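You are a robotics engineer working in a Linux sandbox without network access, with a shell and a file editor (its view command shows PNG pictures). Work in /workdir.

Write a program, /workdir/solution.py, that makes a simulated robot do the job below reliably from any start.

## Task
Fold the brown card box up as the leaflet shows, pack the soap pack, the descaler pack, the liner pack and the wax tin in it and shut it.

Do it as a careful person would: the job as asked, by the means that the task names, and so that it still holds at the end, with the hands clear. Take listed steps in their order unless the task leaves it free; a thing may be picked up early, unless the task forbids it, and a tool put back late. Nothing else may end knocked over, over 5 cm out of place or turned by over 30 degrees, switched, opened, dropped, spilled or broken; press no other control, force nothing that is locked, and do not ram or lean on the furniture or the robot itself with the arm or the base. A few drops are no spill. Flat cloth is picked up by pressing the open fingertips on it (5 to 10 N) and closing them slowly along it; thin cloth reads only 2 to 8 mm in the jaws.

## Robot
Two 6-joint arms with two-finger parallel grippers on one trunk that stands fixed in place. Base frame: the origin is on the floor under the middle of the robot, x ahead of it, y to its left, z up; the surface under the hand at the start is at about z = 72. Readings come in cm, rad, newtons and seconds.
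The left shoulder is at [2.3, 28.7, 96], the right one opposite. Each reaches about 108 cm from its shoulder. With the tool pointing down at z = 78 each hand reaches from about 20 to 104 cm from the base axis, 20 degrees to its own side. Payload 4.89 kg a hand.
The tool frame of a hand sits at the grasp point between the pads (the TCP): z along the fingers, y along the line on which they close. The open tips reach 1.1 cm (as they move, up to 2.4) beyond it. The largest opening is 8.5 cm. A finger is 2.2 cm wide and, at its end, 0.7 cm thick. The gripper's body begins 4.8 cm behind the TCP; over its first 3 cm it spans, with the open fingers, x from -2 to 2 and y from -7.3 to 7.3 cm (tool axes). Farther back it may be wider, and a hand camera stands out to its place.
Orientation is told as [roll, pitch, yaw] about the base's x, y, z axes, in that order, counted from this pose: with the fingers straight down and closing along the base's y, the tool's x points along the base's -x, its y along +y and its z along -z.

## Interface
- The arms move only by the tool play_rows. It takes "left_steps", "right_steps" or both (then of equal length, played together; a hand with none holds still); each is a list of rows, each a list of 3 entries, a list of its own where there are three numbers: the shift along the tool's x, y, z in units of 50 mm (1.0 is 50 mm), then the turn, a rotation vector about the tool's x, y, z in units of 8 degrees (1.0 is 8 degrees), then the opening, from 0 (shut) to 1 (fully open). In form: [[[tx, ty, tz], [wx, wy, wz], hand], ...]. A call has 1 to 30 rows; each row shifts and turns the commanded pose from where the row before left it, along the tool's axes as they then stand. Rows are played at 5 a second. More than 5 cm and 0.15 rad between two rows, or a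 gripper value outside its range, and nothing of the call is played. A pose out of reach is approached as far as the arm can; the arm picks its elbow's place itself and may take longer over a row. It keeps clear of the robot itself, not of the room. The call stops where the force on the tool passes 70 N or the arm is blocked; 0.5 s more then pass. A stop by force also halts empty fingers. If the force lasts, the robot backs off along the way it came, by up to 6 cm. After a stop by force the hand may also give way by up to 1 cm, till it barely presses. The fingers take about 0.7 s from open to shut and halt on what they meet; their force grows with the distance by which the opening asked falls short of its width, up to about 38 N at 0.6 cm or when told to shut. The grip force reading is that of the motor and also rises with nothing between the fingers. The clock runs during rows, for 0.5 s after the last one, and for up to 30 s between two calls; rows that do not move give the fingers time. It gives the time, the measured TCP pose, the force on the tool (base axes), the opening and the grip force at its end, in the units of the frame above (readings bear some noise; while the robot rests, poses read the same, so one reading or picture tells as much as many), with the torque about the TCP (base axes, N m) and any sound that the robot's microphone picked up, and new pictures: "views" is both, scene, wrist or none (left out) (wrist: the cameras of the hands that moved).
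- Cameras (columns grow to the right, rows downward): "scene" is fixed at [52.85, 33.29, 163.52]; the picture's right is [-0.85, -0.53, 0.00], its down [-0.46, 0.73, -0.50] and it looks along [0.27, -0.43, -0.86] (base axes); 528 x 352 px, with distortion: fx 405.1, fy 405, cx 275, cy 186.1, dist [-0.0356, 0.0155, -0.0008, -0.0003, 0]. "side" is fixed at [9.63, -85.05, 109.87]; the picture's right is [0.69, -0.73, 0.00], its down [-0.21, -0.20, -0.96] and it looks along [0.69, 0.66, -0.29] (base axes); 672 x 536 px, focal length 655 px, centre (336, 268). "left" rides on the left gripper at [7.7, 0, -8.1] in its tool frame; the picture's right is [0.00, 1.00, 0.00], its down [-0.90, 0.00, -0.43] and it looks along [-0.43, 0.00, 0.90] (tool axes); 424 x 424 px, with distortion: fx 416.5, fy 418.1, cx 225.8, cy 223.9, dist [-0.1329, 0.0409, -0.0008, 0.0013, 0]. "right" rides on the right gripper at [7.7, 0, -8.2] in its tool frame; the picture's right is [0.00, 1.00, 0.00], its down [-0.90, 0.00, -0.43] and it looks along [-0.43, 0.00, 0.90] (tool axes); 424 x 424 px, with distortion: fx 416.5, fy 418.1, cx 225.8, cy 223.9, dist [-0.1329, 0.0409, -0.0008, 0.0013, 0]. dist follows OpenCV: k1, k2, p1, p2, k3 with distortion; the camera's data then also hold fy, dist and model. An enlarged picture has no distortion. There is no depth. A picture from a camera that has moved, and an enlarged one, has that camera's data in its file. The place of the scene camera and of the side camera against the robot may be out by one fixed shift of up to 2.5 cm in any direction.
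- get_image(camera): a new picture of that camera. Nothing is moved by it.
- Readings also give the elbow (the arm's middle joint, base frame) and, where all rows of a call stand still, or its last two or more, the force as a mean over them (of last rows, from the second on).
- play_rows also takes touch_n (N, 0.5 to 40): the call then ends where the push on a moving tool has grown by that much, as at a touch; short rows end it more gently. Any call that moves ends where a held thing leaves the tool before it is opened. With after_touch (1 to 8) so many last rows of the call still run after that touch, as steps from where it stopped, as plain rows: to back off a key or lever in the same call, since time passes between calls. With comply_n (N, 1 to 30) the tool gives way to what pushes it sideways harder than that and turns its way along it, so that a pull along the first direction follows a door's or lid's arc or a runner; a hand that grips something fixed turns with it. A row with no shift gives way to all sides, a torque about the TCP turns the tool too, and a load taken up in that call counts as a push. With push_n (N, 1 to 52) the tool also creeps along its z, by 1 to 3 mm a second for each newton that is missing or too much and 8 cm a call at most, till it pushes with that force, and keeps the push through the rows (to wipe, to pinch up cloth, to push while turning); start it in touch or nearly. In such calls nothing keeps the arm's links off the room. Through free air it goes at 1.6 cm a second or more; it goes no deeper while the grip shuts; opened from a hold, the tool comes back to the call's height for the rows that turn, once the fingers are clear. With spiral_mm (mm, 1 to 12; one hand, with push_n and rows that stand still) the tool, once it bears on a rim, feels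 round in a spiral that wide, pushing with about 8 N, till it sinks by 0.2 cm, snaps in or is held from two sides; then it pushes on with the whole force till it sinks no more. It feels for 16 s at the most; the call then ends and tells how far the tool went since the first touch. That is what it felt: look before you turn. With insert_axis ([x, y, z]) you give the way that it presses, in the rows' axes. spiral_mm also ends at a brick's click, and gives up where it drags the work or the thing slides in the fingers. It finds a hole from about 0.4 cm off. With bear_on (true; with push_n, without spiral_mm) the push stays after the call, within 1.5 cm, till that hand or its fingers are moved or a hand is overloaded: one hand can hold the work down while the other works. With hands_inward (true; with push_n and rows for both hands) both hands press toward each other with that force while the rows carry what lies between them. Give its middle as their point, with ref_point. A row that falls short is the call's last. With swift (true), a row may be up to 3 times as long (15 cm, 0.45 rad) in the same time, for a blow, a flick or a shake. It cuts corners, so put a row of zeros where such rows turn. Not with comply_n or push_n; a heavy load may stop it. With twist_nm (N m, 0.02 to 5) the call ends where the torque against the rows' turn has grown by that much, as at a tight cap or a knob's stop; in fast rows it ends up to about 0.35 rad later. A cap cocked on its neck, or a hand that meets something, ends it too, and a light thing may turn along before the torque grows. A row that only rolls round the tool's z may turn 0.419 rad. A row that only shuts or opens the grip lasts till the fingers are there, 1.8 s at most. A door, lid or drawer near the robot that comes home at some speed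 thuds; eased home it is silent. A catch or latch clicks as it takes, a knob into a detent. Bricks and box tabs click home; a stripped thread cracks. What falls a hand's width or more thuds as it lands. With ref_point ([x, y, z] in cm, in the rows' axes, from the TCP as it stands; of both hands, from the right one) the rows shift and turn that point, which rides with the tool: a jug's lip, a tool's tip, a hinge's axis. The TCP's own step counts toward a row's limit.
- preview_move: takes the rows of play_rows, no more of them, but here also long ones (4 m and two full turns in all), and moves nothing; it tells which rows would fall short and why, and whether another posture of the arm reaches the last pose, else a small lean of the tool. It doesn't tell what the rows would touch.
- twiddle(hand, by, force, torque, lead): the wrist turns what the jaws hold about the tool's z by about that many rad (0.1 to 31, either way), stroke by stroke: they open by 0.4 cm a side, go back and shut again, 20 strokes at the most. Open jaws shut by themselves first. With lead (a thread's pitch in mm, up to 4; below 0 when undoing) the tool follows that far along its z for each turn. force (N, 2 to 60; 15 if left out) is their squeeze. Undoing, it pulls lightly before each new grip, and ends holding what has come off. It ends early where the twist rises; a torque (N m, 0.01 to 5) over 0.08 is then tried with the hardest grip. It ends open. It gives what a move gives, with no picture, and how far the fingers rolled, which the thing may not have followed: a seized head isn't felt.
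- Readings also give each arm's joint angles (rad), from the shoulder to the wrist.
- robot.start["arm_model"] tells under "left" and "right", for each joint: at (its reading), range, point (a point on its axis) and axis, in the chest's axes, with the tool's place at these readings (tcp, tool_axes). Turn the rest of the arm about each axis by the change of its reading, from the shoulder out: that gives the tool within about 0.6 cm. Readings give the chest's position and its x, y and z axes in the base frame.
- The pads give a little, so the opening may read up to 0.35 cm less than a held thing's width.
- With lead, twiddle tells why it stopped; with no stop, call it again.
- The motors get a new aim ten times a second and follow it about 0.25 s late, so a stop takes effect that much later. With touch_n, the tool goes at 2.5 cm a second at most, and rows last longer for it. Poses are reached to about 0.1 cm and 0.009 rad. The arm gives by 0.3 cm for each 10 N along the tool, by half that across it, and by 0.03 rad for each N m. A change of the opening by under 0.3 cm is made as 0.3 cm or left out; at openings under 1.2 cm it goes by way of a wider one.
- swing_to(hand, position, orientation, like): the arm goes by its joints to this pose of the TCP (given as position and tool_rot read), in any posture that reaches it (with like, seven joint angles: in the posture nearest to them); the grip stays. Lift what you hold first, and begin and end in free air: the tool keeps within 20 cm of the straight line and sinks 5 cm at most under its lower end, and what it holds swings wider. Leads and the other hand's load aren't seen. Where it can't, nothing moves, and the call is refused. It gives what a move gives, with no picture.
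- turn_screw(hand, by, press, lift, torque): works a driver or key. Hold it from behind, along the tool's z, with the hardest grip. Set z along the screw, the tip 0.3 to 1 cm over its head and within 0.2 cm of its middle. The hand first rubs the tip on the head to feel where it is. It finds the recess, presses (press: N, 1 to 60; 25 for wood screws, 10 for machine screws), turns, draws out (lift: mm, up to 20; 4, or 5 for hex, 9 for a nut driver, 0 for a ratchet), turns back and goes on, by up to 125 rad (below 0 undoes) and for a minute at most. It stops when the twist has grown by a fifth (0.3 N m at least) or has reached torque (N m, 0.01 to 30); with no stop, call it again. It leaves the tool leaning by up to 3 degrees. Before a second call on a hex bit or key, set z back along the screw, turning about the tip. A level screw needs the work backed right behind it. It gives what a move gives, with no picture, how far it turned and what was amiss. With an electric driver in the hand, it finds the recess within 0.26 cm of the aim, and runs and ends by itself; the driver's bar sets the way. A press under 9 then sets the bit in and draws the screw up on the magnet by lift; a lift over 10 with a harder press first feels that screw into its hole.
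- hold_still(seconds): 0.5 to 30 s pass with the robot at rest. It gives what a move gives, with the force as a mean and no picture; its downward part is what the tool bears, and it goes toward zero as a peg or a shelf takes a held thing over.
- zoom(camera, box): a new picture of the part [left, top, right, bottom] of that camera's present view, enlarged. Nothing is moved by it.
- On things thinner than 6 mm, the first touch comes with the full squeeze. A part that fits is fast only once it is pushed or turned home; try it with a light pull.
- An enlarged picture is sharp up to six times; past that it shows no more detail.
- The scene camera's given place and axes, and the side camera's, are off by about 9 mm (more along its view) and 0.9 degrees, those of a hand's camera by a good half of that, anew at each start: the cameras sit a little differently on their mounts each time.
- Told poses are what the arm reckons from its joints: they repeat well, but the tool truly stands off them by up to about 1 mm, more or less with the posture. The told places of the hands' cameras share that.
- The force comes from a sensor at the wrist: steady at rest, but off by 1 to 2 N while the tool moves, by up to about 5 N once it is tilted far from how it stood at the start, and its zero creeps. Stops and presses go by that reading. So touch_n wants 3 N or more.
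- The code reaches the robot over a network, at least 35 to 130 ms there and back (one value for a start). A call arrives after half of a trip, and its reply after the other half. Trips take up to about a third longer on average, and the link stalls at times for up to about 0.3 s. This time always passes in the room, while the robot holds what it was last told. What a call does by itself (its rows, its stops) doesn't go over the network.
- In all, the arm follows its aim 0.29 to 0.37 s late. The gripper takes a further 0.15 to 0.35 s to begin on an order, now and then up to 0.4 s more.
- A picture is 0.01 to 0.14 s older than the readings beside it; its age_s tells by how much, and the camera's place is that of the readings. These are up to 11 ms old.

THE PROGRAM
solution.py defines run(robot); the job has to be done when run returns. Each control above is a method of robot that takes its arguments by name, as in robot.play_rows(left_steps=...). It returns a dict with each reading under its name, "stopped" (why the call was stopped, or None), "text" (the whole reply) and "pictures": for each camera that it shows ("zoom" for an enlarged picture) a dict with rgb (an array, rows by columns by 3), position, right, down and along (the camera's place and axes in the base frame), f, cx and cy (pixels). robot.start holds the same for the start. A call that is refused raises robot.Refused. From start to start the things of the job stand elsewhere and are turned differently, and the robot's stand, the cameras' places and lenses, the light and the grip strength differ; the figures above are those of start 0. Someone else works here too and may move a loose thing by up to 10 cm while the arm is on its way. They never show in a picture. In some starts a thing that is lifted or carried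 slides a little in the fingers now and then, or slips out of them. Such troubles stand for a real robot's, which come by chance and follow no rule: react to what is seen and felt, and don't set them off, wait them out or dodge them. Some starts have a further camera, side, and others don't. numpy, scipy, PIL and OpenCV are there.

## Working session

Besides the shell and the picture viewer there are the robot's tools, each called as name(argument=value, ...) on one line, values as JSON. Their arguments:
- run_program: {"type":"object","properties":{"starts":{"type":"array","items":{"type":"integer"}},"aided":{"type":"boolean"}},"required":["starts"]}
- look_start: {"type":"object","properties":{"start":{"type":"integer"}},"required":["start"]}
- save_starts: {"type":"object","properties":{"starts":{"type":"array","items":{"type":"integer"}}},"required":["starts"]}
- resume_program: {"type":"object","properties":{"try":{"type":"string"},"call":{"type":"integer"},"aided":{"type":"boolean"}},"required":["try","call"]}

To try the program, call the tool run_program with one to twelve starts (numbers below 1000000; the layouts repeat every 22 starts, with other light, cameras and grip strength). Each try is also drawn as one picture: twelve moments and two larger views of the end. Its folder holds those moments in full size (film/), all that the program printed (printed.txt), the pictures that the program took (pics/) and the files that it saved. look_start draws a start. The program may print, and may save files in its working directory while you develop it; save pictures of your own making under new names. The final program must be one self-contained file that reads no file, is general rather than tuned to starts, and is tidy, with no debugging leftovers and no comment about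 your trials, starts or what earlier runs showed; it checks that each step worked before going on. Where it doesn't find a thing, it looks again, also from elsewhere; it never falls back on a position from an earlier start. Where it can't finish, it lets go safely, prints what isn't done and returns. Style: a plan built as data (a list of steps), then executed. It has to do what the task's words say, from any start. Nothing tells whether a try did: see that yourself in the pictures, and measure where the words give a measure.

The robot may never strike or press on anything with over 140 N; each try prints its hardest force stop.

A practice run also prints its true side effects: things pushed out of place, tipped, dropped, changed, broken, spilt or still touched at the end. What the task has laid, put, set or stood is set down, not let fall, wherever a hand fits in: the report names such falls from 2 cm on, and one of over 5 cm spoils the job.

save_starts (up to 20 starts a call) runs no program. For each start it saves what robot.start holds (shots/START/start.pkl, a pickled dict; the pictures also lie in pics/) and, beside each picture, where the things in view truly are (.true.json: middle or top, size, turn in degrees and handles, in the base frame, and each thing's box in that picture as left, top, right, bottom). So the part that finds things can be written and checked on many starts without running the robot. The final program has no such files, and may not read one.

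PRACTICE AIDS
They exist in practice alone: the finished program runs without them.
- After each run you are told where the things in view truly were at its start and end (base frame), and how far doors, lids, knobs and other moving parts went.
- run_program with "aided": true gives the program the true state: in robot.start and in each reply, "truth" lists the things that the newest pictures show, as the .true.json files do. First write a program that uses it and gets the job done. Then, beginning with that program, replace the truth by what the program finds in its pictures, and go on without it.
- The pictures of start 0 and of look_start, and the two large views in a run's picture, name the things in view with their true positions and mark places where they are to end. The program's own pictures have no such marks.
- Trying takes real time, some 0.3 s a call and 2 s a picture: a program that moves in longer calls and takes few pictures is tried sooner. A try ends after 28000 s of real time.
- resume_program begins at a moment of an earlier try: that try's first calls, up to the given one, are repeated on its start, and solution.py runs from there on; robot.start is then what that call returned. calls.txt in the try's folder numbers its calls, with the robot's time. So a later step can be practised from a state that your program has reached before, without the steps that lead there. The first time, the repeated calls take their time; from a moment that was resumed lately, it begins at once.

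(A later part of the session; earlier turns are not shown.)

```bash
cd /workdir && for s in 14 1 17 5 8 2 3 20; do echo "=== $s"; sed -n '/== raise the front wall/,/== square/p' runs/045_start$s/log.txt | sed "s/\['stops so far[^']*'\]//; s/stops so far[^']*//; s/stopped in //; s/; the commanded.*//; s/ g=0.0\/[0-9]*//" | cut -c1-190 | grep -v 'image\|^   fit' | grep '|l'; done
```

```text
=== 14
186 t=435 25rows |l [  0.09 -12.89   3.57] F[-1  0  2] g=8.48/0 |r [-0.12  5.13  0.68] F[ 9  0 38]  
187 t=441 28rows |l [-0.03 -5.97  6.52] F[ 0 -6  0] g=8.52/2 |r [-0.2   5.17  0.66] F[ 7  1 37] fw=91 iw=74 lfe=96 ls=75 rfe=94 rs=76 
188 t=444 11rows |l [ 0.   -7.05  5.04] F[-1 -3  1] g=4.56/1 |r [-0.23  5.2   0.66] F[ 6  2 37] fw=94 lfe=104 ls=74 rfe=104 
189 t=448 12rows |l [-0.06 -6.6   5.14] F[ 6 -4 34] g=3.81/12 |r [-0.25  5.2   0.66] F[ 4  2 35] iw=78 lfe=109 ls=77 rfe=110 rs=77 wt=7 
190 t=451 11rows |l [-0.05 -6.8   5.27] F[11 -6 51] g=2.92/32 |r [-0.25  5.21  0.67] F[ 2  3 34] iw=86 ls=79 rs=79 wt=5 
191 t=454 11rows |l [-0.06 -6.98  5.16] F[12  8 56] g=2.75/35 |r [-0.26  5.2   0.67] F[ 2  2 34] fw=92 iw=100 lfe=106 ls=82 rfe=108 rs=82 wt=-2 
192 t=457 9rows |l [-0.27 -7.3   4.59] F[10  9 55] g=1.84/32 |r [-0.44  5.31  0.91] F[ 2  2 34] bw=6 fw=90 iw=132 lfe=90 ls=88 rfe=90 rs=88 wt=22 ['', 'row 9 (left hand): the force on the to
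193 t=461 11rows |l [-0.16 -7.43 12.26] F[ 3  1 -2] g=5.85/0 |r [-0.44  5.31  0.73] F[2 1 5] bw=0 fw=53 iw=80 lfe=82 ls=82 rfe=82 rs=83 wt=11 
194 t=464 11rows |l [-0.16 -7.43 12.23] F[ 3  1 -1] g=5.85/0 |r [-0.82  8.49  8.26] F[0 0 0]  
202 t=485 25rows |l [ -0.03 -12.88   3.68] F[-1  0  2] g=8.52/0 |r [-0.33  5.09  0.69] F[ 5 -2 40] fw=51 iw=88 wt=12 
203 t=491 28rows |l [-0.05 -5.99  6.52] F[-1 -7 -3] g=8.57/0 |r [-0.37  5.13  0.69] F[ 5  0 40] fw=91 iw=79 lfe=92 ls=80 rfe=92 rs=81 wt=11 
204 t=494 11rows |l [-0.05 -7.11  5.02] F[-1 -6  0] g=4.61/3 |r [-0.39  5.2   0.66] F[ 4  1 39] fw=92 lfe=103 rfe=105 
205 t=497 12rows |l [-0.1  -6.78  4.39] F[ 3 -8 19] g=3.84/6 |r [-0.4   5.21  0.65] F[ 3  2 38] iw=87 lfe=101 ls=82 rfe=103 rs=82 wt=13 
206 t=500 11rows |l [-0.15 -7.31  3.11] F[ 2 -6 11] g=2.64/5 |r [-0.4   5.22  0.65] F[ 3  2 39] fw=90 iw=118 lfe=91 ls=85 rfe=91 rs=85 wt=21 
207 t=504 11rows |l [-0.18 -7.96  2.62] F[ 0 -3 11] g=1.33/19 |r [-0.41  5.22  0.65] F[ 3  2 39] iw=124 ls=87 rs=87 wt=45 
208 t=506 9rows |l [-0.17 -8.17  2.48] F[ 2 -6  7] g=0.92/36 |r [-0.41  5.23  0.65] F[ 3  2 39] iw=122 wt=58 
209 t=510 12rows |l [ 2.89 -7.89  1.31] F[-2  3  0] g=1.45/2 |r [-0.42  5.22  0.66] F[ 3  2 39] wt=50 
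210 t=514 16rows |l [ 2.92 -8.    1.21] F[ 0  0 -3] g=1.48/2 |r [-4.04 -7.28  6.65] F[ 0 -3  1] iw=121 
211 t=516 8rows |l [ 2.97 -8.06  1.18] F[-1  2 -1] g=1.16/4 |r [-4.01 -7.3   5.6 ] F[1 0 9] wt=55 ['', 'row 7 (left hand): the held thing left the tool
212 t=518 2rows |l [ 2.98 -8.08  1.16] F[-1  0 -5] g=1.12/4 |r [-4.02 -7.32  5.52] F[ 3  2 12]  
213 t=519 4rows |l [ 2.98 -8.1   1.2 ] F[-1 -1 -5] g=1.09/3 |r [-4.03 -7.31  5.49] F[ 6  3 22] iw=118 wt=60 
214 t=520 4rows |l [ 2.95 -8.11  1.27] F[-1 -2 -4] g=1.04/2 |r [-4.08 -7.29  5.4 ] F[ 7  3 26] iw=109 wt=69 
215 t=522 4rows |l [ 2.95 -8.11  1.3 ] F[-1 -2 -4] g=1.04/1 |r [-4.11 -7.32  5.39] F[ 8  5 35]  
216 t=523 4rows |l [ 2.98 -8.12  1.31] F[-2 -1 -2] g=1.04/2 |r [-4.13 -7.32  5.37] F[ 9  4 44]  
217 t=525 4rows |l [ 3.   -8.13  1.3 ] F[-2 -1 -1] g=1.04/2 |r [-4.14 -7.32  5.35] F[10  5 52]  
218 t=526 4rows |l [ 3.04 -8.15  1.3 ] F[-2 -1 -2] g=1.04/1 |r [-4.16 -7.35  5.33] F[12  6 60]  
219 t=528 6rows |l [ 3.08 -8.09  1.29] F[ 0 -1 -2] g=1.51/0 |r [-4.19 -7.36  5.33] F[11  5 60]  
220 t=531 6rows |l [ 3.08 -8.17  1.34] F[ 0 -3 -2] g=0.92/38 |r [-4.22 -7.34  5.28] F[10  5 59] iw=105 wt=76 
221 t=533 6rows |l [ 3.11 -8.09  1.35] F[ 0 -1 -2] g=1.51/0 |r [-4.26 -7.4   5.14] F[ 8  4 56] iw=88 wt=92 ['heard: click, click', '']
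222 t=535 8rows |l [ 3.05 -8.08  1.27] F[ 1  0 -2] g=1.51/0 |r [-4.02  4.96 12.09] F[0 0 1] wt=91 
223 t=540 12rows |l [ 3.31 -8.09 12.94] F[ 1  0 -3] g=7.0/0 |r [-4.01  4.97 12.09] F[-1  0  0]  
=== 1
159 t=414 25rows |l [  0.11 -12.91   3.68] F[0 2 0] g=8.51/0 |r [-0.12  4.91  0.66] F[ 9 -4 43]  
160 t=420 29rows |l [-0.07 -5.88  6.56] F[-1 -5  0] g=8.57/0 |r [-0.19  5.08  0.68] F[ 6  0 42] fw=90 iw=74 lfe=94 ls=76 rfe=92 rs=76 
161 t=423 11rows |l [-0.1  -7.    5.04] F[-1 -4  2] g=4.59/2 |r [-0.21  5.11  0.68] F[ 5  0 42] fw=92 lfe=97 rfe=97 
162 t=427 12rows |l [-0.12 -6.63  4.91] F[ 7 -4 32] g=4.0/10 |r [-0.24  5.12  0.68] F[ 5  0 41] iw=88 lfe=99 ls=79 rfe=99 rs=79 wt=5 
163 t=431 11rows |l [-0.18 -7.22  3.42] F[ 8 -5 39] g=2.6/7 |r [-0.26  5.12  0.68] F[ 4  0 40] fw=90 iw=120 lfe=90 ls=84 rfe=90 rs=84 wt=14 
164 t=434 11rows |l [-0.17 -7.67  2.54] F[ 0  5 13] g=1.65/25 |r [-0.27  5.12  0.68] F[ 5  0 42] iw=125 ls=87 rs=87 wt=38 
165 t=436 9rows |l [-0.16 -8.02  2.24] F[ 0 -3  6] g=0.95/26 |r [-0.27  5.12  0.68] F[ 6  0 42] iw=122 wt=58 
166 t=440 12rows |l [ 2.88 -7.95  1.25] F[-3  2  2] g=1.48/2 |r [-0.29  5.11  0.68] F[ 5  0 42] iw=123 wt=53 
167 t=444 16rows |l [ 2.92 -8.03  1.1 ] F[ 0 -3  0] g=1.48/2 |r [-4.04 -7.21  6.78] F[0 0 0] iw=121 wt=51 
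168 t=447 9rows |l [ 2.93 -8.07  1.08] F[ 0 -4  0] g=1.15/4 |r [-4.03 -7.31  5.53] F[ 2  1 10] wt=56 
169 t=448 4rows |l [ 2.92 -8.09  1.08] F[-1 -5  0] g=1.12/3 |r [-4.04 -7.34  5.49] F[ 4  3 19] iw=120 wt=57 
170 t=450 4rows |l [ 2.9  -8.09  1.07] F[-1 -5  0] g=1.04/3 |r [-4.04 -7.27  5.37] F[ 4  3 24] iw=109 wt=69 
171 t=452 4rows |l [ 2.9  -8.09  1.07] F[-2 -6  0] g=1.04/2 |r [-4.04 -7.29  5.35] F[ 5  5 30]  
172 t=453 4rows |l [ 2.9  -8.11  1.08] F[-2 -5  0] g=1.04/2 |r [-4.05 -7.3   5.34] F[ 7  5 38]  
173 t=455 4rows |l [ 2.91 -8.11  1.09] F[-2 -5  0] g=1.04/2 |r [-4.07 -7.31  5.33] F[ 8  6 45]  
174 t=456 4rows |l [ 2.91 -8.11  1.1 ] F[-3 -6  0] g=1.04/2 |r [-4.12 -7.31  5.31] F[10  7 52]  
175 t=458 4rows |l [ 2.91 -8.12  1.11] F[-3 -6  0] g=1.09/2 |r [-4.14 -7.33  5.31] F[12  8 60]  
176 t=461 6rows |l [ 2.92 -8.13  1.13] F[ 0 -3  0] g=1.51/0 |r [-4.17 -7.39  5.31] F[10  6 60]  
177 t=463 6rows |l [ 2.87 -8.19  1.11] F[ 0 -4  0] g=0.92/32 |r [-4.2  -7.33  5.26] F[ 8  6 59] iw=103 wt=78 
178 t=466 6rows |l [ 2.88 -8.1   1.11] F[ 0 -3  0] g=1.51/0 |r [-4.28 -7.39  5.11] F[ 8  5 55] iw=88 wt=92 ['heard: click, click']
179 t=468 8rows |l [ 2.8 -8.1  1. ] F[ 0 -2  0] g=1.51/0 |r [-3.98  5.03 12.12] F[0 0 1] wt=91 
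180 t=473 12rows |l [ 3.18 -8.01 12.69] F[ 0 -3  0] g=7.0/0 |r [-3.98  4.99 12.12] F[0 0 0]  
=== 17
147 t=385 25rows |l [  0.   -12.76   3.61] F[0 0 1] g=8.51/0 |r [-0.08  4.88  0.72] F[ 9 -2 39]  
148 t=391 28rows |l [-0.06 -5.88  6.5 ] F[ 0 -6 -1] g=8.58/0 |r [-0.18  4.99  0.73] F[ 6  0 38] fw=91 iw=75 lfe=95 ls=76 rfe=93 rs=76 
149 t=394 11rows |l [-0.05 -7.03  4.94] F[ 0 -5  0] g=4.54/2 |r [-0.21  5.03  0.73] F[ 6  0 38] fw=92 lfe=98 rfe=98 
150 t=398 12rows |l [-0.11 -6.55  4.87] F[ 5  0 30] g=4.19/11 |r [-0.23  5.03  0.73] F[ 3  0 36] iw=89 lfe=99 ls=79 rfe=100 rs=79 wt=4 
151 t=402 11rows |l [-0.1  -7.27  2.97] F[ 1 -1 14] g=2.53/5 |r [-0.23  5.02  0.75] F[ 4  0 37] fw=90 iw=123 lfe=90 ls=86 rfe=90 rs=86 wt=20 
152 t=405 11rows |l [-0.13 -7.8   2.3 ] F[-2  4  8] g=1.44/11 |r [-0.24  5.02  0.75] F[ 4  0 38] ls=87 rs=87 wt=45 
153 t=408 9rows |l [-0.13 -8.05  2.12] F[-3  0  3] g=0.93/13 |r [-0.25  5.02  0.75] F[ 4  0 38] iw=121 wt=58 
154 t=412 12rows |l [ 2.94 -7.97  1.2 ] F[-3  2  0] g=1.54/1 |r [-0.26  5.01  0.75] F[ 4  0 38] iw=123 wt=50 
155 t=416 16rows |l [ 2.98 -8.05  1.14] F[-1 -1  0] g=1.47/2 |r [-4.03 -7.29  6.7 ] F[ 0  1 -1] iw=121 wt=51 
156 t=419 8rows |l [ 2.98 -8.04  1.13] F[-1 -2 -1] g=1.15/4 |r [-4.07 -7.29  5.59] F[3 1 9] wt=56 
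157 t=420 4rows |l [ 2.98 -8.03  1.13] F[-3 -3 -1] g=1.12/3 |r [-4.07 -7.28  5.56] F[ 4  2 15] wt=57 
158 t=422 4rows |l [ 2.98 -8.07  1.13] F[-3 -4 -1] g=1.09/2 |r [-4.09 -7.27  5.49] F[ 4  3 23] iw=117 wt=61 
159 t=424 4rows |l [ 2.98 -8.07  1.13] F[-3 -4 -1] g=1.02/2 |r [-4.09 -7.26  5.42] F[ 6  4 28] iw=109 wt=70 
160 t=425 4rows |l [ 2.99 -8.06  1.14] F[-3 -4 -1] g=1.02/3 |r [-4.09 -7.25  5.41] F[ 8  4 34]  
161 t=427 4rows |l [ 3.   -8.06  1.15] F[-3 -4 -1] g=1.02/2 |r [-4.18 -7.26  5.38] F[ 8  5 42]  
162 t=428 4rows |l [ 3.01 -8.07  1.15] F[-3 -4 -1] g=1.09/2 |r [-4.26 -7.27  5.31] F[ 7  6 48] g=0.26/15  
163 t=430 4rows |l [ 3.02 -8.07  1.17] F[-3 -4 -1] g=1.09/2 |r [-4.29 -7.27  5.29] F[ 8  6 56] g=0.32/15  
164 t=432 4rows |l [ 3.03 -8.07  1.17] F[-4 -4 -1] g=1.09/3 |r [-4.3  -7.28  5.28] F[ 8  7 62] g=0.35/15  
165 t=435 6rows |l [ 3.03 -8.07  1.18] F[-1 -1 -1] g=1.57/0 |r [-4.34 -7.3   5.26] F[ 7  6 62] g=0.35/16  
166 t=437 6rows |l [ 3.04 -8.12  1.16] F[ 0 -3  0] g=1.02/21 |r [-4.35 -7.29  5.26] F[ 7  5 62] g=0.38/16  
167 t=439 6rows |l [ 3.06 -8.09  1.17] F[-1 -1  0] g=1.44/0 |r [-4.37 -7.3   5.26] F[ 6  5 62] g=0.38/15  
168 t=442 6rows |l [ 3.02 -8.14  1.16] F[-1 -3  0] g=0.93/21 |r [-4.38 -7.24  5.09] F[ 6  5 61] g=0.38/16 iw=93 wt=88 ['heard: click, click']
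169 t=444 8rows |l [ 2.95 -8.01  1.15] F[-1 -1  3] g=0.93/21 |r [-4.04  4.99 12.21] F[ 0 -1 -1]  
170 t=449 12rows |l [ 3.3  -7.96 12.72] F[-1 -1  0] g=6.94/0 |r [-4.04  4.99 12.21] F[0 0 0] wt=86 
=== 5
133 t=333 25rows |l [  0.17 -12.89   3.71] F[-1  0 -2] g=8.53/0 |r [-0.18  5.06  0.67] F[ 7  0 43]  
134 t=340 29rows |l [ 0.02 -5.87  6.57] F[-1 -6 -1] g=8.55/1 |r [-0.22  5.1   0.68] F[ 6  2 42] fw=91 iw=75 lfe=96 ls=76 rfe=92 rs=77 
135 t=343 11rows |l [ 0.   -6.98  5.09] F[ 1 -6  0] g=4.56/2 |r [-0.24  5.13  0.68] F[ 5  2 42] fw=94 lfe=104 rfe=106 
136 t=346 12rows |l [-0.04 -6.58  4.98] F[ 8 -4 39] g=4.0/12 |r [-0.26  5.13  0.68] F[ 3  2 41] iw=83 lfe=103 ls=78 rfe=104 rs=78 wt=7 
137 t=349 11rows |l [-0.06 -6.84  5.13] F[14 -4 59] g=3.0/29 |r [-0.27  5.13  0.68] F[ 2  2 40] iw=94 lfe=102 ls=80 rfe=102 rs=81 wt=3 
138 t=352 11rows |l [-0.12 -7.73  2.49] F[ 1  4 17] g=1.6/21 |r [-0.33  5.15  0.73] F[ 3  2 42] fw=90 iw=126 lfe=90 ls=87 rfe=90 rs=87 wt=37 ['row 10 (left hand): the held thing left the too
139 t=354 1rows |l [-0.15 -7.89  2.35] F[-2 -1  9] g=1.25/10 |r [-0.35  5.19  0.74] F[1 1 3] iw=123 wt=49 
140 t=357 9rows |l [-0.12 -8.02  2.24] F[-1 -3  7] g=0.92/34 |r [-0.35  5.2   0.74] F[1 1 3] iw=122 wt=58 
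141 t=362 12rows |l [ 2.93 -7.98  1.37] F[-1 -1  7] g=1.53/4 |r [-0.29  5.16  0.73] F[2 0 4] wt=52 
142 t=366 16rows |l [ 3.01 -7.98  1.27] F[ 1 -1  6] g=1.53/2 |r [-4.3  -7.1   8.32] F[0 0 2]  
143 t=369 14rows |l [ 2.98 -8.01  1.22] F[ 1 -2  4] g=1.16/4 |r [-4.1  -7.28  5.52] F[1 2 9] wt=56 
144 t=371 4rows |l [ 2.97 -8.03  1.22] F[ 0 -2  4] g=1.12/2 |r [-4.1  -7.33  5.48] F[ 3  3 18] iw=119 wt=57 
145 t=372 4rows |l [ 2.97 -8.05  1.22] F[ 0 -3  4] g=1.08/2 |r [-4.1  -7.3   5.36] F[ 3  3 23] iw=108 wt=70 
146 t=374 4rows |l [ 2.96 -8.06  1.22] F[-1 -4  4] g=1.08/2 |r [-4.11 -7.32  5.35] F[ 4  5 30]  
147 t=375 4rows |l [ 2.97 -8.04  1.2 ] F[-1 -4  4] g=1.08/3 |r [-4.11 -7.37  5.36] F[ 6  7 39]  
148 t=377 4rows |l [ 2.98 -8.05  1.22] F[-1 -4  4] g=1.08/2 |r [-4.13 -7.38  5.35] F[ 9  7 46]  
149 t=378 4rows |l [ 2.99 -8.05  1.22] F[-1 -4  4] g=1.12/3 |r [-4.16 -7.4   5.33] F[ 7  8 52]  
150 t=380 4rows |l [ 2.99 -8.06  1.23] F[-2 -5  4] g=1.12/2 |r [-4.2  -7.43  5.29] F[ 9  9 61]  
151 t=382 6rows |l [ 2.94 -8.03  1.22] F[ 1 -1  4] g=1.48/0 |r [-4.25 -7.49  5.29] F[ 8  7 60]  
152 t=385 6rows |l [ 2.99 -8.19  1.27] F[ 1 -3  4] g=0.97/34 |r [-4.27 -7.44  5.18] F[ 7  6 59] iw=97 wt=84 ['heard: click, click']
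153 t=387 8rows |l [ 2.91 -8.08  1.28] F[ 2 -2  9] g=0.92/34 |r [-3.99  4.96 12.26] F[0 0 0]  
154 t=391 12rows |l [ 3.24 -8.03 12.86] F[ 1 -1  4] g=7.04/0 |r [-4.    4.95 12.27] F[0 0 0] wt=83 
=== 8
122 t=319 25rows |l [ -0.01 -12.92   3.62] F[1 0 0] g=8.48/0 |r [-0.16  5.01  0.68] F[ 8 -2 46]  
123 t=326 28rows |l [-0.11 -5.95  6.54] F[ 0 -5 -2] g=8.51/1 |r [-0.23  5.07  0.66] F[ 6 -1 46] fw=89 iw=75 lfe=94 ls=76 rfe=90 rs=77 
124 t=329 11rows |l [-0.1  -7.07  5.04] F[ 1 -4  2] g=4.61/1 |r [-0.26  5.1   0.66] F[ 5  0 45] fw=92 iw=74 lfe=97 rfe=97 
125 t=332 12rows |l [-0.15 -6.72  4.65] F[ 5 -2 27] g=4.0/8 |r [-0.28  5.1   0.66] F[ 3 -1 44] iw=93 lfe=96 ls=79 rfe=92 rs=79 wt=4 
126 t=335 11rows |l [-0.16 -7.11  3.87] F[ 4 -2 29] g=2.85/12 |r [-0.29  5.1   0.66] F[ 3 -1 44] iw=110 lfe=91 ls=82 rfe=91 rs=82 wt=12 
127 t=339 11rows |l [-0.18 -7.54  2.96] F[ 1 10 22] g=2.08/16 |r [-0.3   5.1   0.67] F[ 3 -2 44] fw=90 iw=118 lfe=90 ls=86 rfe=90 rs=86 wt=32 
128 t=341 9rows |l [-0.19 -8.    2.44] F[-2  2 11] g=1.12/15 |r [-0.31  5.1   0.67] F[ 4 -1 45] fw=91 iw=123 ls=87 rs=87 wt=52 
129 t=345 12rows |l [ 2.84 -7.95  1.27] F[-3  4  1] g=1.44/2 |r [-0.32  5.09  0.67] F[ 4 -2 45] wt=49 
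130 t=349 16rows |l [ 2.88 -8.09  1.16] F[0 1 2] g=1.52/3 |r [-4.   -7.27  6.77] F[-1 -1  0] iw=122 
131 t=352 9rows |l [ 2.89 -8.14  1.1 ] F[-1 -1  2] g=1.25/5 |r [-4.05 -7.29  5.56] F[ 3  2 10] wt=54 
132 t=354 4rows |l [ 2.89 -8.17  1.11] F[-1 -2  1] g=1.2/4 |r [-4.05 -7.29  5.52] F[ 2  3 18] iw=120 wt=56 
133 t=355 4rows |l [ 2.89 -8.2   1.11] F[-2 -3  1] g=1.09/3 |r [-4.06 -7.24  5.41] F[ 4  5 25] iw=111 wt=66 
134 t=357 4rows |l [ 2.88 -8.2   1.11] F[-3 -3  1] g=1.12/3 |r [-4.06 -7.23  5.37] F[ 6  5 31] iw=108 wt=70 
135 t=358 4rows |l [ 2.88 -8.2   1.11] F[-3 -3  0] g=1.12/3 |r [-4.07 -7.23  5.36] F[ 8  5 38]  
136 t=360 4rows |l [ 2.86 -8.2   1.11] F[-4 -3  0] g=1.12/3 |r [-4.09 -7.28  5.36] F[10  6 47]  
137 t=361 4rows |l [ 2.87 -8.2   1.11] F[-4 -2  0] g=1.12/3 |r [-4.11 -7.28  5.34] F[11  7 54]  
138 t=363 4rows |l [ 2.87 -8.2   1.11] F[-4 -2  0] g=1.12/3 |r [-4.23 -7.27  5.25] F[10  7 59] g=0.19/18  
139 t=366 6rows |l [ 2.87 -8.17  1.11] F[0 0 0] g=1.47/0 |r [-4.26 -7.3   5.25] F[ 8  7 59] g=0.24/19  
140 t=369 6rows |l [ 2.81 -8.29  1.08] F[0 0 0] g=1.04/25 |r [-4.28 -7.29  5.25] F[ 7  6 59] g=0.24/18 iw=109 
141 t=371 6rows |l [ 2.87 -8.15  1.09] F[0 0 0] g=1.52/0 |r [-4.32 -7.32  5.26] F[ 7  6 59] g=0.24/18  
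142 t=373 6rows |l [ 2.83 -8.31  1.03] F[ 0 -2  0] g=0.91/25 |r [-4.34 -7.25  5.08] F[ 6  6 57] g=0.24/19 iw=96 wt=85 ['heard: click, click']
143 t=376 8rows |l [ 2.76 -8.22  1.04] F[0 0 1] g=0.91/24 |r [-3.96  5.03 12.13] F[1 0 0]  
144 t=381 12rows |l [ 3.25 -8.17 12.76] F[0 1 0] g=7.04/0 |r [-3.95  5.01 12.14] F[1 0 0] wt=84 
=== 2
134 t=364 25rows |l [  0.13 -12.87   3.64] F[-1  1 -1] g=8.51/0 |r [-0.12  4.96  0.71] F[ 9 -1 41]  
135 t=370 28rows |l [-0.07 -5.8   6.62] F[ 1 -4  1] g=8.51/1 |r [-0.31  5.43  0.68] F[ 4  9 39] fw=82 lfe=87 ls=76 rfe=87 rs=76 
136 t=373 11rows |l [-0.05 -6.89  5.03] F[ 0 -2  1] g=4.55/1 |r [-0.32  5.4   0.68] F[ 3  9 39] fw=86 iw=76 lfe=89 ls=77 rfe=89 
137 t=376 12rows |l [-0.13 -6.56  4.34] F[ 5 -4 23] g=3.73/5 |r [-0.33  5.39  0.68] F[ 2  8 38] fw=91 iw=100 lfe=92 ls=80 rfe=92 rs=80 wt=4 
138 t=379 11rows |l [-0.16 -6.74  3.61] F[ 4  4 24] g=2.81/20 |r [-0.33  5.37  0.68] F[ 2  8 38] fw=90 iw=114 lfe=90 ls=83 rfe=90 rs=83 wt=16 
139 t=382 11rows |l [-0.17 -7.21  2.9 ] F[ 1 14 19] g=2.01/32 |r [-0.33  5.31  0.69] F[ 2  6 38] iw=120 ls=86 rs=86 wt=34 
140 t=385 9rows |l [-0.18 -7.74  2.36] F[-2  4  9] g=0.92/26 |r [-0.33  5.28  0.69] F[ 2  6 39] fw=91 iw=122 ls=88 rs=88 wt=58 
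141 t=389 12rows |l [ 2.87 -7.79  1.28] F[-2  3  2] g=1.45/2 |r [-0.36  5.23  0.7 ] F[ 2  4 39] wt=53 
142 t=393 16rows |l [ 2.86 -8.04  1.14] F[ 0 -1  0] g=1.49/2 |r [-4.11 -7.36  6.71] F[ 0 -1  1] iw=121 wt=51 
143 t=396 9rows |l [ 2.86 -8.06  1.12] F[-1 -1  0] g=0.92/10 |r [-3.96 -7.3   5.52] F[2 1 8] iw=120 wt=60 
144 t=398 4rows |l [ 2.86 -8.06  1.12] F[-5 -1  0] g=0.92/11 |r [-3.96 -7.31  5.49] F[ 4  2 15]  
145 t=400 4rows |l [ 2.86 -8.06  1.12] F[-5 -1  0] g=0.92/10 |r [-3.97 -7.32  5.47] F[ 7  3 24]  
146 t=401 4rows |l [ 2.85 -8.07  1.12] F[-6 -1  0] g=0.92/10 |r [-3.97 -7.3   5.45] F[ 9  4 31] iw=117 wt=62 
147 t=403 4rows |l [ 2.85 -8.09  1.12] F[-6 -2  0] g=0.96/10 |r [-3.98 -7.28  5.26] F[ 9  6 34] iw=100 wt=81 ['heard: click, click']
148 t=405 7rows |l [ 2.99 -8.01  1.24] F[ 0 -1  0] g=0.96/11 |r [-3.86  5.04 12.26] F[ 0  0 -1]  
149 t=409 12rows |l [ 3.28 -8.03 12.8 ] F[0 0 0] g=7.0/0 |r [-3.87  5.   12.25] F[ 0  0 -1] wt=79 
=== 3
134 t=340 25rows |l [ -0.   -12.74   3.64] F[ 0 -1  0] g=8.51/0 |r [-0.13  5.06  0.69] F[ 6  0 40]  
135 t=347 28rows |l [-0.06 -5.83  6.56] F[ 0 -7 -2] g=8.56/0 |r [-0.17  5.11  0.68] F[ 4  1 40] fw=92 iw=74 lfe=96 ls=76 rfe=96 rs=76 
136 t=350 11rows |l [-0.05 -6.96  5.06] F[-1 -6  1] g=4.64/2 |r [-0.19  5.13  0.67] F[ 4  2 40] fw=94 lfe=104 rfe=105 
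137 t=352 12rows |l [-0.24 -6.54  5.26] F[ 1 -3  4] g=3.65/0 |r [-0.32  5.23  0.72] F[ 2 -1  5] iw=78 lfe=108 ls=76 rfe=109 wt=4 ['row 9 (left hand): the held thing left the tool
138 t=354 3rows |l [-0.24 -6.48  4.97] F[ 1 -2 32] g=4.16/9 |r [-0.33  5.22  0.72] F[1 1 4] iw=79 lfe=109 ls=78 rfe=110 rs=78 wt=7 
139 t=357 11rows |l [-0.23 -6.59  5.23] F[ 5  2 52] g=3.07/22 |r [-0.32  5.21  0.72] F[0 1 3] iw=86 ls=80 rs=80 
140 t=360 11rows |l [-0.25 -6.75  5.1 ] F[ 4 14 56] g=3.01/20 |r [-0.32  5.2   0.72] F[-1  0  3] fw=92 iw=95 lfe=107 ls=82 rfe=108 rs=82 wt=4 
141 t=362 9rows |l [-0.04 -7.77  2.25] F[ 2 10 32] g=1.68/25 |r [-0.29  5.17  0.76] F[ 1 -1  5] fw=90 iw=130 lfe=90 ls=88 rfe=90 rs=88 wt=33 ['row 9 (left hand): the held thing left the tool
142 t=363 1rows |l [-0.04 -7.96  2.24] F[0 2 4] g=1.36/25 |r [-0.27  5.13  0.78] F[ 1 -1  1] iw=127 wt=42 
143 t=367 12rows |l [ 2.87 -7.92  1.64] F[-2  0  7] g=1.52/4 |r [-0.28  5.15  0.77] F[ 1 -1  1] iw=125 wt=45 
144 t=371 16rows |l [ 2.97 -7.96  1.57] F[0 1 6] g=1.52/4 |r [-4.28 -7.15  8.22] F[-1  0  2]  
145 t=375 14rows |l [ 3.   -8.06  1.44] F[ 0 -1  4] g=1.2/5 |r [-4.04 -7.24  5.54] F[ 2  2 10] iw=122 wt=54 
146 t=377 4rows |l [ 3.   -8.08  1.42] F[-1 -1  3] g=1.12/3 |r [-4.05 -7.23  5.5 ] F[ 5  3 19] iw=121 wt=56 
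147 t=379 4rows |l [ 3.   -8.07  1.31] F[ 0 -1  2] g=1.04/1 |r [-4.13 -7.19  5.38] F[ 5  4 24] fw=90 iw=98 wt=81 ['heard: click, click', 'row 4 (left hand): the held thing left the tool
148 t=380 1rows |l [ 2.99 -8.09  1.31] F[ 0 -1  1] g=1.04/1 |r [-4.14 -7.23  5.27] F[ 2  5 25]  
149 t=382 7rows |l [ 2.98 -8.04  1.3 ] F[0 0 2] g=1.04/1 |r [-3.94  5.01 12.07] F[0 0 0]  
150 t=386 12rows |l [ 3.29 -8.06 12.84] F[1 1 1] g=7.01/0 |r [-3.95  4.96 12.05] F[ 0 -1  0]  
=== 20
147 t=387 25rows |l [ -0.04 -12.76   3.7 ] F[-1  0  0] g=8.47/0 |r [0.01 5.03 0.61] F[ 9  0 43]  
148 t=394 28rows |l [-0.05 -5.78  6.66] F[ 0 -4  0] g=8.51/2 |r [-0.2   5.46  0.63] F[ 5 10 41] fw=82 lfe=87 ls=76 rfe=87 rs=76 
149 t=397 11rows |l [-0.07 -6.84  5.07] F[ 0 -2  1] g=4.51/1 |r [-0.22  5.44  0.63] F[ 4  9 41] fw=87 iw=74 lfe=89 rfe=89 rs=77 
150 t=400 12rows |l [-0.15 -6.48  4.56] F[ 7 -4 26] g=3.85/7 |r [-0.23  5.43  0.63] F[ 2  9 40] fw=91 iw=95 lfe=93 ls=80 rfe=93 rs=80 wt=5 
151 t=404 11rows |l [-0.17 -6.71  3.41] F[ 2  6 18] g=2.75/18 |r [-0.23  5.41  0.61] F[ 3  8 40] fw=90 iw=117 lfe=90 ls=84 rfe=90 rs=84 wt=17 
152 t=408 11rows |l [-0.2  -7.51  2.37] F[-1  8 12] g=1.21/12 |r [-0.24  5.36  0.61] F[ 2  7 41] iw=123 ls=87 rs=87 wt=50 
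153 t=410 9rows |l [-0.17 -7.68  2.29] F[-3  5  4] g=0.92/39 |r [-0.25  5.3   0.62] F[ 3  6 41] iw=121 wt=58 
154 t=415 12rows |l [ 2.88 -7.82  1.31] F[-2  2  1] g=1.43/2 |r [-0.25  5.25  0.62] F[ 2  5 41] iw=122 wt=54 
155 t=419 16rows |l [ 2.88 -7.96  1.2 ] F[ 0 -1  0] g=1.47/2 |r [-3.88 -7.28  6.7 ] F[ 1  0 -1] iw=121 wt=52 
156 t=422 9rows |l [ 2.89 -7.97  1.17] F[ 0 -1  1] g=0.99/9 |r [-4.08 -7.31  5.56] F[2 1 8] iw=122 wt=56 ['row 9 (left hand): the held thing left the tool
157 t=424 2rows |l [ 2.99 -8.04  1.17] F[0 0 0] g=1.17/2 |r [-4.1  -7.35  5.53] F[1 1 3] iw=120 ['row 2 (left hand): the held thing left the tool
158 t=426 2rows |l [ 3.04 -8.14  1.2 ] F[ 0 -1  0] g=0.97/8 |r [-4.07 -7.32  5.44] F[0 0 9] wt=59 
159 t=428 4rows |l [ 3.04 -8.14  1.2 ] F[0 0 0] g=0.97/8 |r [-4.08 -7.32  5.42] F[ 2  1 17] iw=119 
160 t=430 4rows |l [ 3.03 -8.14  1.2 ] F[-1 -1  0] g=0.97/8 |r [-4.09 -7.32  5.4 ] F[ 4  2 23]  
161 t=431 4rows |l [ 3.03 -8.14  1.2 ] F[-2 -1  0] g=0.97/9 |r [-4.1 -7.3  5.2] F[ 5  3 29] fw=90 iw=100 wt=80 ['heard: click, click']
162 t=434 7rows |l [ 3.11 -8.04  1.31] F[ 0 -1  0] g=0.97/9 |r [-4.    5.07 12.13] F[ 0 -1 -1]  
163 t=438 12rows |l [ 3.32 -8.07 12.88] F[ 0 -1  0] g=7.0/0 |r [-3.98  5.02 12.14] F[ 0 -1  0] wt=79 
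```

```bash
cd /workdir && sed -n '/^30 /,/^45 /p' runs/045_start14/log.txt | cut -c1-330 | grep -v image; echo; sed -n '/== pack the wax/,/^241 /p' runs/045_start20/log.txt | cut -c1-330 | grep -v image; grep -h -B1 "take " runs/045_start*/log.txt | grep -o "g=[0-9./]*" | sort | uniq -c | awk '{printf "%s×%s ", $2,$1}'
```

```text
30 t=56 14rows |l [22.31  1.82  5.14] F[ 0 -1  0] g=6.6/0  
   fit liner pack 0.99 {'x': -0.27, 'y': 0.14, 'yaw': -0.43}
32 t=58 9rows |l [22.35  2.15  1.19] F[0 1 0] g=6.6/0  
33 t=62 10rows |l [22.34  2.17  0.75] F[0 0 0] g=4.32/12  
34 t=62 1rows |l [22.35  2.19  3.74] F[0 0 0] g=4.32/12  
  [34] take line err=[0.1 0.  0.1] at [22.3  2.1  4. ] left tilt 0 w 4.4
35 t=65 14rows |l [27.02 21.44  3.75] F[0 1 0] g=4.11/0  ['stopped in row 9 (left hand): the held thing left the tool; the commanded pose is now the measured one']
36 t=67 9rows |l [27.06 21.41  0.35] F[ 0 -1  1] g=4.11/0  
37 t=70 11rows |l [27.05 21.44  7.46] F[ 0  1 -1] g=5.0/0  
38 t=74 11rows |l [27.07 21.49 15.37] F[ 0  0 -1] g=8.52/0  
39 t=77 14rows  
   fit box 0.99 {'x': -0.0, 'y': -0.04, 'yaw': 0.09}
   fit box 0.97 {'x': -0.0, 'y': -0.0, 'yaw': 0.0}
  [41] seen err=(-0.06,-0.16,-0.4)
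42 t=82 17rows |l [22.35  1.94  5.13] F[0 0 0] g=6.6/0  
   fit liner pack 0.00 {'x': 0.0, 'y': 0.0, 'yaw': 0.0}
44 t=85 12rows  

== pack the wax tin
224 t=614 21rows |l [-19.53 -26.77   5.33] F[ 0 -1  0] g=7.63/0  
   fit wax tin 0.71 {'x': 0.2, 'y': -0.37}
226 t=616 9rows |l [-19.75 -26.44   1.36] F[0 0 0] g=7.63/0  
227 t=620 10rows |l [-19.75 -26.44   0.79] F[0 0 0] g=5.32/17  
228 t=621 1rows |l [-19.7  -26.45   3.78] F[0 0 0] g=5.32/16  
  [228] take wax  err=[ 0.2 -0.1  0. ] at [-19.5 -26.5   3.9] left tilt 0 w 5.4
229 t=624 18rows |l [ -8.88 -11.96   7.31] F[0 0 0] g=5.13/0  ['stopped in row 9 (left hand): the held thing left the tool; the commanded pose is now the measured one']
230 t=628 18rows |l [ -8.95 -11.98   1.23] F[0 0 1] g=5.13/0  ["stopped in row 18 (left hand): the force on the tool changed by as much as was asked; the commanded pose now lies on the row's line, as far along as the tool got"]
231 t=631 11rows |l [ -8.85 -11.96   8.35] F[0 0 0] g=6.05/0  
232 t=635 11rows |l [ -8.75 -11.93  16.04] F[0 1 0] g=8.51/0  
233 t=640 19rows  
   fit box 0.87 {'x': -0.04, 'y': -0.21, 'yaw': -0.11}
   fit box 0.90 {'x': -0.01, 'y': -0.02, 'yaw': -0.03, 'fw': -0.09, 'wt': 0.55, 'iw': 0.0, 'flap': 0.27, 'rs': 0.17, 'rw': 2.55, 'rbe': 0.0, 'rfe': 0.6, 'ls': 0.15, 'lw': 0.25, 'lbe': 0.4, 'lfe': 0.0}
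  [235] seen err=(-0.25,-0.10,1.5)
236 t=648 29rows |r [-18.72 -13.37   5.24] F[ 0  2 -1] g=6.71/0  
   fit soap pack 0.78 {'x': -0.3, 'y': -0.25, 'yaw': 1.62}
238 t=650 8rows |r [-18.65 -13.25   1.47] F[0 0 0] g=6.71/0  
239 t=654 10rows |r [-18.74 -13.15   1.06] F[0 0 1] g=4.49/18  
240 t=655 1rows |r [-18.76 -13.16   3.97] F[ 0  0 -1] g=4.49/18  
  [240] take soap err=[-0.1  0.   0.4] at [-18.8 -13.1   4. ] right tilt 20 w 4.5
241 t=660 19rows |r [-21.49 -16.33   3.94] F[ 0 -1  1] g=4.49/18  
g=4.11/12×1 g=4.15/10×1 g=4.15/6×2 g=4.16/11×1 g=4.16/6×3 g=4.17/6×1 g=4.19/6×1 g=4.2/7×1 g=4.32/12×3 g=4.35/6×2 g=4.36/10×1 g=4.36/6×1 g=4.47/19×1 g=4.48/19×1 g=4.48/21×1 g=4.49/17×1 g=4.49/18×2 g=4.51/19×1 g=5.31/18×2 g=5.31/4×1 g=5.32/16×1 g=5.32/18×1 g=5.33/18×1 g=5.35/18×4 g=5.36/18×3 g=5.4/17×2 g=6.95/6×1 
```

```bash
cd /workdir && sed -n '/== lift the lid/,$p' runs/045_start7/log.txt | sed "s/ g=0.0\/[0-9]*//g" | cut -c1-250 | grep -v image;  sed -n '/== pack the desc/,/== pack the soap/p' runs/045_start7/log.txt | cut -c1-200; ls runs/045_start7/pics | grep png | tail -32 | tr '\n' ' '
```

```text
== lift the lid
296 t=753 12rows |l [ 8.2  -7.6   6.93] F[1 1 3]  
   fit box 0.98 {'x': 0.11, 'y': -0.03, 'yaw': -0.08}
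298 t=756 9rows |l [ 8.16 -7.59  5.45] F[ 3 -1 14]  
299 t=757 4rows |l [ 8.16 -7.59  5.45] F[ 4 -2 20]  
300 t=764 30rows |l [ 8.15 -7.57  5.44] F[ 4 -2 21] |r [ 6.95 27.69 16.28] F[-2  1  1] g=4.08/0  
301 t=766 5rows |l [ 8.14 -7.57  5.44] F[ 3 -2 20] |r [ 6.85 27.75  7.44] F[-2  1  1] g=4.08/0  
302 t=770 11rows |l [ 8.14 -7.57  5.44] F[ 3 -2 20] |r [ 7.79 24.53  1.99] F[1 0 0] g=0.28/24 rw=99 
303 t=774 20rows |l [ 8.11 -7.57  5.44] F[ 2 -2 20] |r [ 7.95 14.9  15.03] F[ 5  2 -1] g=0.28/24 lid=4 
304 t=779 14rows |l [ 8.1  -7.56  5.44] F[ 2 -2 20] |r [ 6.84 21.41 17.89] F[ 1 -1 -1] g=4.0/0 lid=-1 
305 t=787 30rows  
306 t=788 3rows  
   fit box 0.67 {'x': 0.09, 'y': -0.01, 'yaw': -0.32}
   fit box 0.79 {'x': -0.12, 'y': 0.02, 'yaw': 0.27, 'fw': 0.2, 'wt': 0.31, 'iw': 0.0, 'bw': 8.66, 'flap': 55.54, 'rs': 1.45, 'rw': 3.47, 'rbe': 0.41, 'rfe': -0.44, 'ls': -1.34, 'lw': -0.12, 'lbe': 0.44, 'lfe': 2.64}
  [308] seen err=(0.06,-0.07,-0.6) bw=0/21 flap=49/103
== shut the lid
309 t=792 12rows |l [ 8.13 -7.62  6.82] F[0 1 2] bw=19 
   fit box 0.66 {'x': 0.14, 'y': -0.08, 'yaw': 0.08}
311 t=794 9rows |l [ 8.1  -7.59  5.45] F[ 3 -2 14]  
312 t=796 4rows |l [ 8.1  -7.59  5.43] F[ 6 -1 21]  
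313 t=803 30rows |l [ 8.07 -7.59  5.44] F[ 6 -2 21]  
314 t=805 8rows |l [ 8.07 -7.58  5.44] F[ 5 -2 21] |r [-0.15 35.06  1.47] F[-3  0  2]  
315 t=807 4rows |l [ 8.07 -7.57  5.44] F[ 3 -2 21] |r [ 0.05 26.01  1.31] F[0 0 0]  
316 t=814 30rows |l [ 8.06 -7.56  5.43] F[ 3 -1 21] |r [ 0.21  5.28 11.24] F[0 2 0] bw=91 lid=28 
317 t=817 11rows |l [ 8.05 -7.56  5.43] F[ 3 -2 21] |r [0.28 2.17 8.14] F[-1  1  2] lid=68 
318 t=820 14rows |l [ -0.16 -12.59   8.03] F[-1 -1 -2] |r [0.26 2.17 8.14] F[0 0 2]  
319 t=825 19rows |l [ 0.03 -8.18  6.05] F[-1 -3  0] |r [0.25 2.24 8.17] F[0 3 3] flap=104 
320 t=827 8rows |l [ 0.02 -8.17  5.24] F[ 4 -3 16] |r [0.26 2.14 8.15] F[0 0 0] bw=86 flap=97 lid=76 
321 t=831 15rows |l [ 0.02 -8.15  5.23] F[ 4 -3 16] |r [0.24 1.77 7.1 ] F[2 2 6] bw=87 flap=98 lid=84 rbe=89 
322 t=834 10rows |l [ -0.02 -14.1    9.07] F[0 0 0] |r [0.23 1.68 6.97] F[-1  2  4] flap=92 lbe=89 lid=85 
323 t=837 15rows |l [  0.   -14.09   9.06] F[0 0 0] |r [0.23 1.43 5.8 ] F[ 1  2 10] bw=88 lbe=90 lid=94 rbe=90 
324 t=841 9rows |l [ -0.02 -14.09   9.04] F[0 0 0] |r [ 0.24  1.43 17.94] F[0 0 0] flap=85 
325 t=848 30rows  
326 t=850 7rows  
   fit box 0.98 {'x': 0.22, 'y': -0.21, 'yaw': -0.38}
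   fit box 0.97 {'x': 0.14, 'y': 0.06, 'yaw': -0.15, 'fw': 1.96, 'wt': 0.26, 'iw': 0.0, 'bw': -0.22, 'lid': 0.0, 'flap': 0.0, 'rs': -0.35, 'rw': 0.0, 'rbe': 0.0, 'rfe': 2.93, 'ls': 3.96, 'lw': 0.0, 'lbe': 0.0, 'lfe': -0.64}
  [328] seen err=(0.22,-0.02,-0.1) bw=88/89 lid=94/92 flap=85/88 lbe=90/102
== take the hands away
329 t=854 17rows  
== pack the descaler pack
243 t=632 25rows |l [-10.68 -27.51   5.29] F[0 0 0] g=6.4/0  
244 image {'camera': 'left'}
   fit descaler pack 1.00 {'x': -0.05, 'y': 0.15, 'yaw': -0.15}
245 t=634 9rows |l [-10.6  -27.45   1.12] F[0 0 0] g=6.4/0  
246 t=638 10rows |l [-10.59 -27.44   0.71] F[0 0 0] g=4.15/6  
247 t=639 1rows |l [-10.58 -27.37   3.67] F[0 0 0] g=4.15/6  
  [247] take desc err=[ 0.2  0.1 -0.4] at [-10.4 -27.3   3.9] left tilt 0 w 4.2
248 t=643 16rows |l [-3.32  3.41  6.95] F[0 0 0] g=4.15/6  
249 image {'camera': 'left'}
   fit descaler pack 0.89 {'x': -0.14, 'y': -0.05, 'yaw': 0.13, 'z': -0.43}
250 t=648 19rows |l [-3.52  3.27  1.01] F[-1 -1  1] g=4.15/6  ["stopped in row 19 (left hand): the force on the tool changed by as much as was asked; the commanded pose now lies on the row's line, as 
251 t=651 11rows |l [-3.58  3.31  8.09] F[0 0 0] g=4.85/0  
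252 t=654 13rows  
253 image {'camera': 'left'}
   fit descaler pack 0.59 {'x': 0.67, 'y': 0.49, 'yaw': 1.09}
  [253] located desc err=[ 1.1 -0.3  0.1] at [-3.4  3.3  1.2]
254 t=658 17rows  
255 image {'camera': 'left'}
256 image {'camera': 'right'}
   fit box 0.94 {'x': 0.02, 'y': 0.03, 'yaw': -0.02}
   fit box 0.97 {'x': -0.0, 'y': -0.04, 'yaw': -0.01, 'fw': -0.57, 'wt': 0.35, 'iw': 0.0, 'flap': 0.68, 'rs': -0.18, 'rw': -0.03, 'rbe': 0.4, 'rfe': -0.4, 'ls': -0.13, 'lw': 0.13, 'lbe': 0.43, 'lfe': 
  [256] seen err=(0.23,-0.06,-0.5)
== pack the soap pack
262_right.png 267_right.png 272_right.png 274_right.png 279_right.png 283_right.png 286_left.png 287_right.png 289_left.png 294_left.png 299_left.png 301_left.png 302_right.png 304_left.png 309_left.png 313_left.png 316_left.png 317_right.png 319_left.png 324_left.png 328_left.png 330_left.png 336_left.png 340_left.png 342_left.png 343_right.png 345_right.png 356_left.png 357_right.png 359_right.png 377_left.png 378_right.png 
```

```bash
cd /workdir && python3 - <<'E'
from PIL import Image
d='runs/045_start7/pics/'
fs=['289_left','294_left','299_left','336_left','340_left','356_left','357_right','378_right']
im=Image.new('RGB',(424*4,424*2))
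for i,f in enumerate(fs): im.paste(Image.open(d+f+'.png').convert('RGB'),(424*(i%4),424*(i//4)))
im.save('v/m.png')
E
```

```text
(no output)
```

View /workdir/v/m.png

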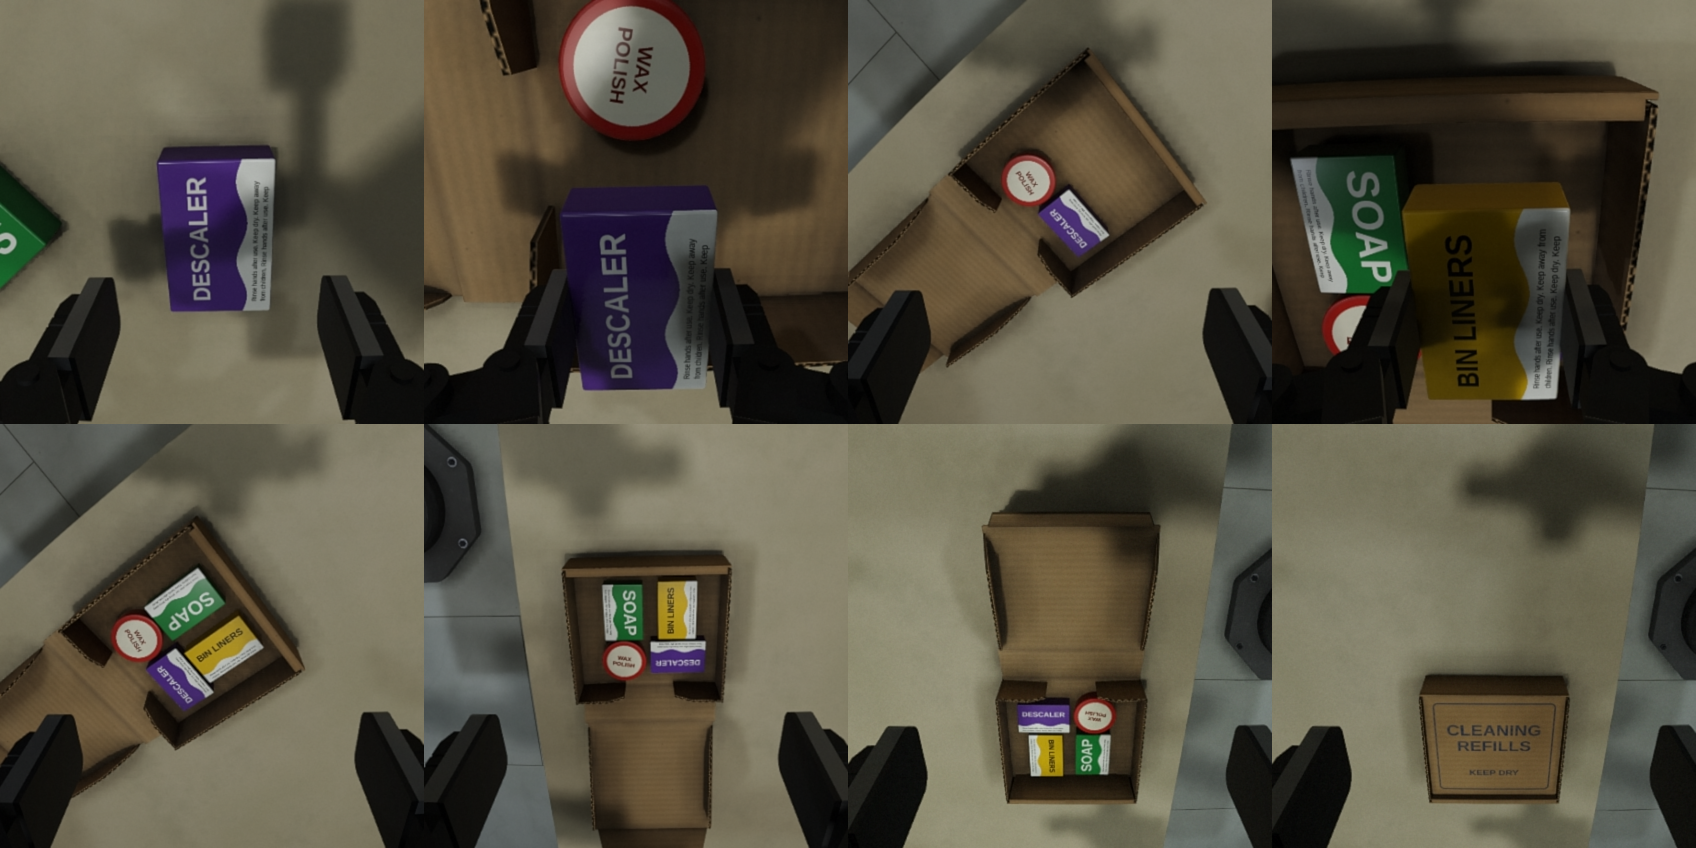

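```bash
cd /workdir && ls runs/045_start7/pics | sed 's/^[0-9]*_//' | sort | uniq -c; cat runs/045_start7/pics/294_left.json | head -c 700; echo; grep -c image runs/045_start7/log.txt; nproc; free -g | head -2
```

```text
     41 left.json
     41 left.png
     47 right.json
     47 right.png
      1 scene.json
      1 scene.png
      1 side.json
      1 side.png
{"position": [66.32, -11.87, 89.25], "right": [-0.0106, 1.0, 0.0031], "down": [0.9015, 0.0083, 0.4328], "along": [0.4327, 0.0074, -0.9015], "f": 416.5, "cx": 225.8, "cy": 223.9, "fy": 418.1, "dist": [-0.1329, 0.0409, -0.0008, 0.0013, 0], "model": "radial", "age_s": 0.023}
86
2
               total        used        free      shared  buff/cache   available
Mem:               3           0           3           0           0           3
```

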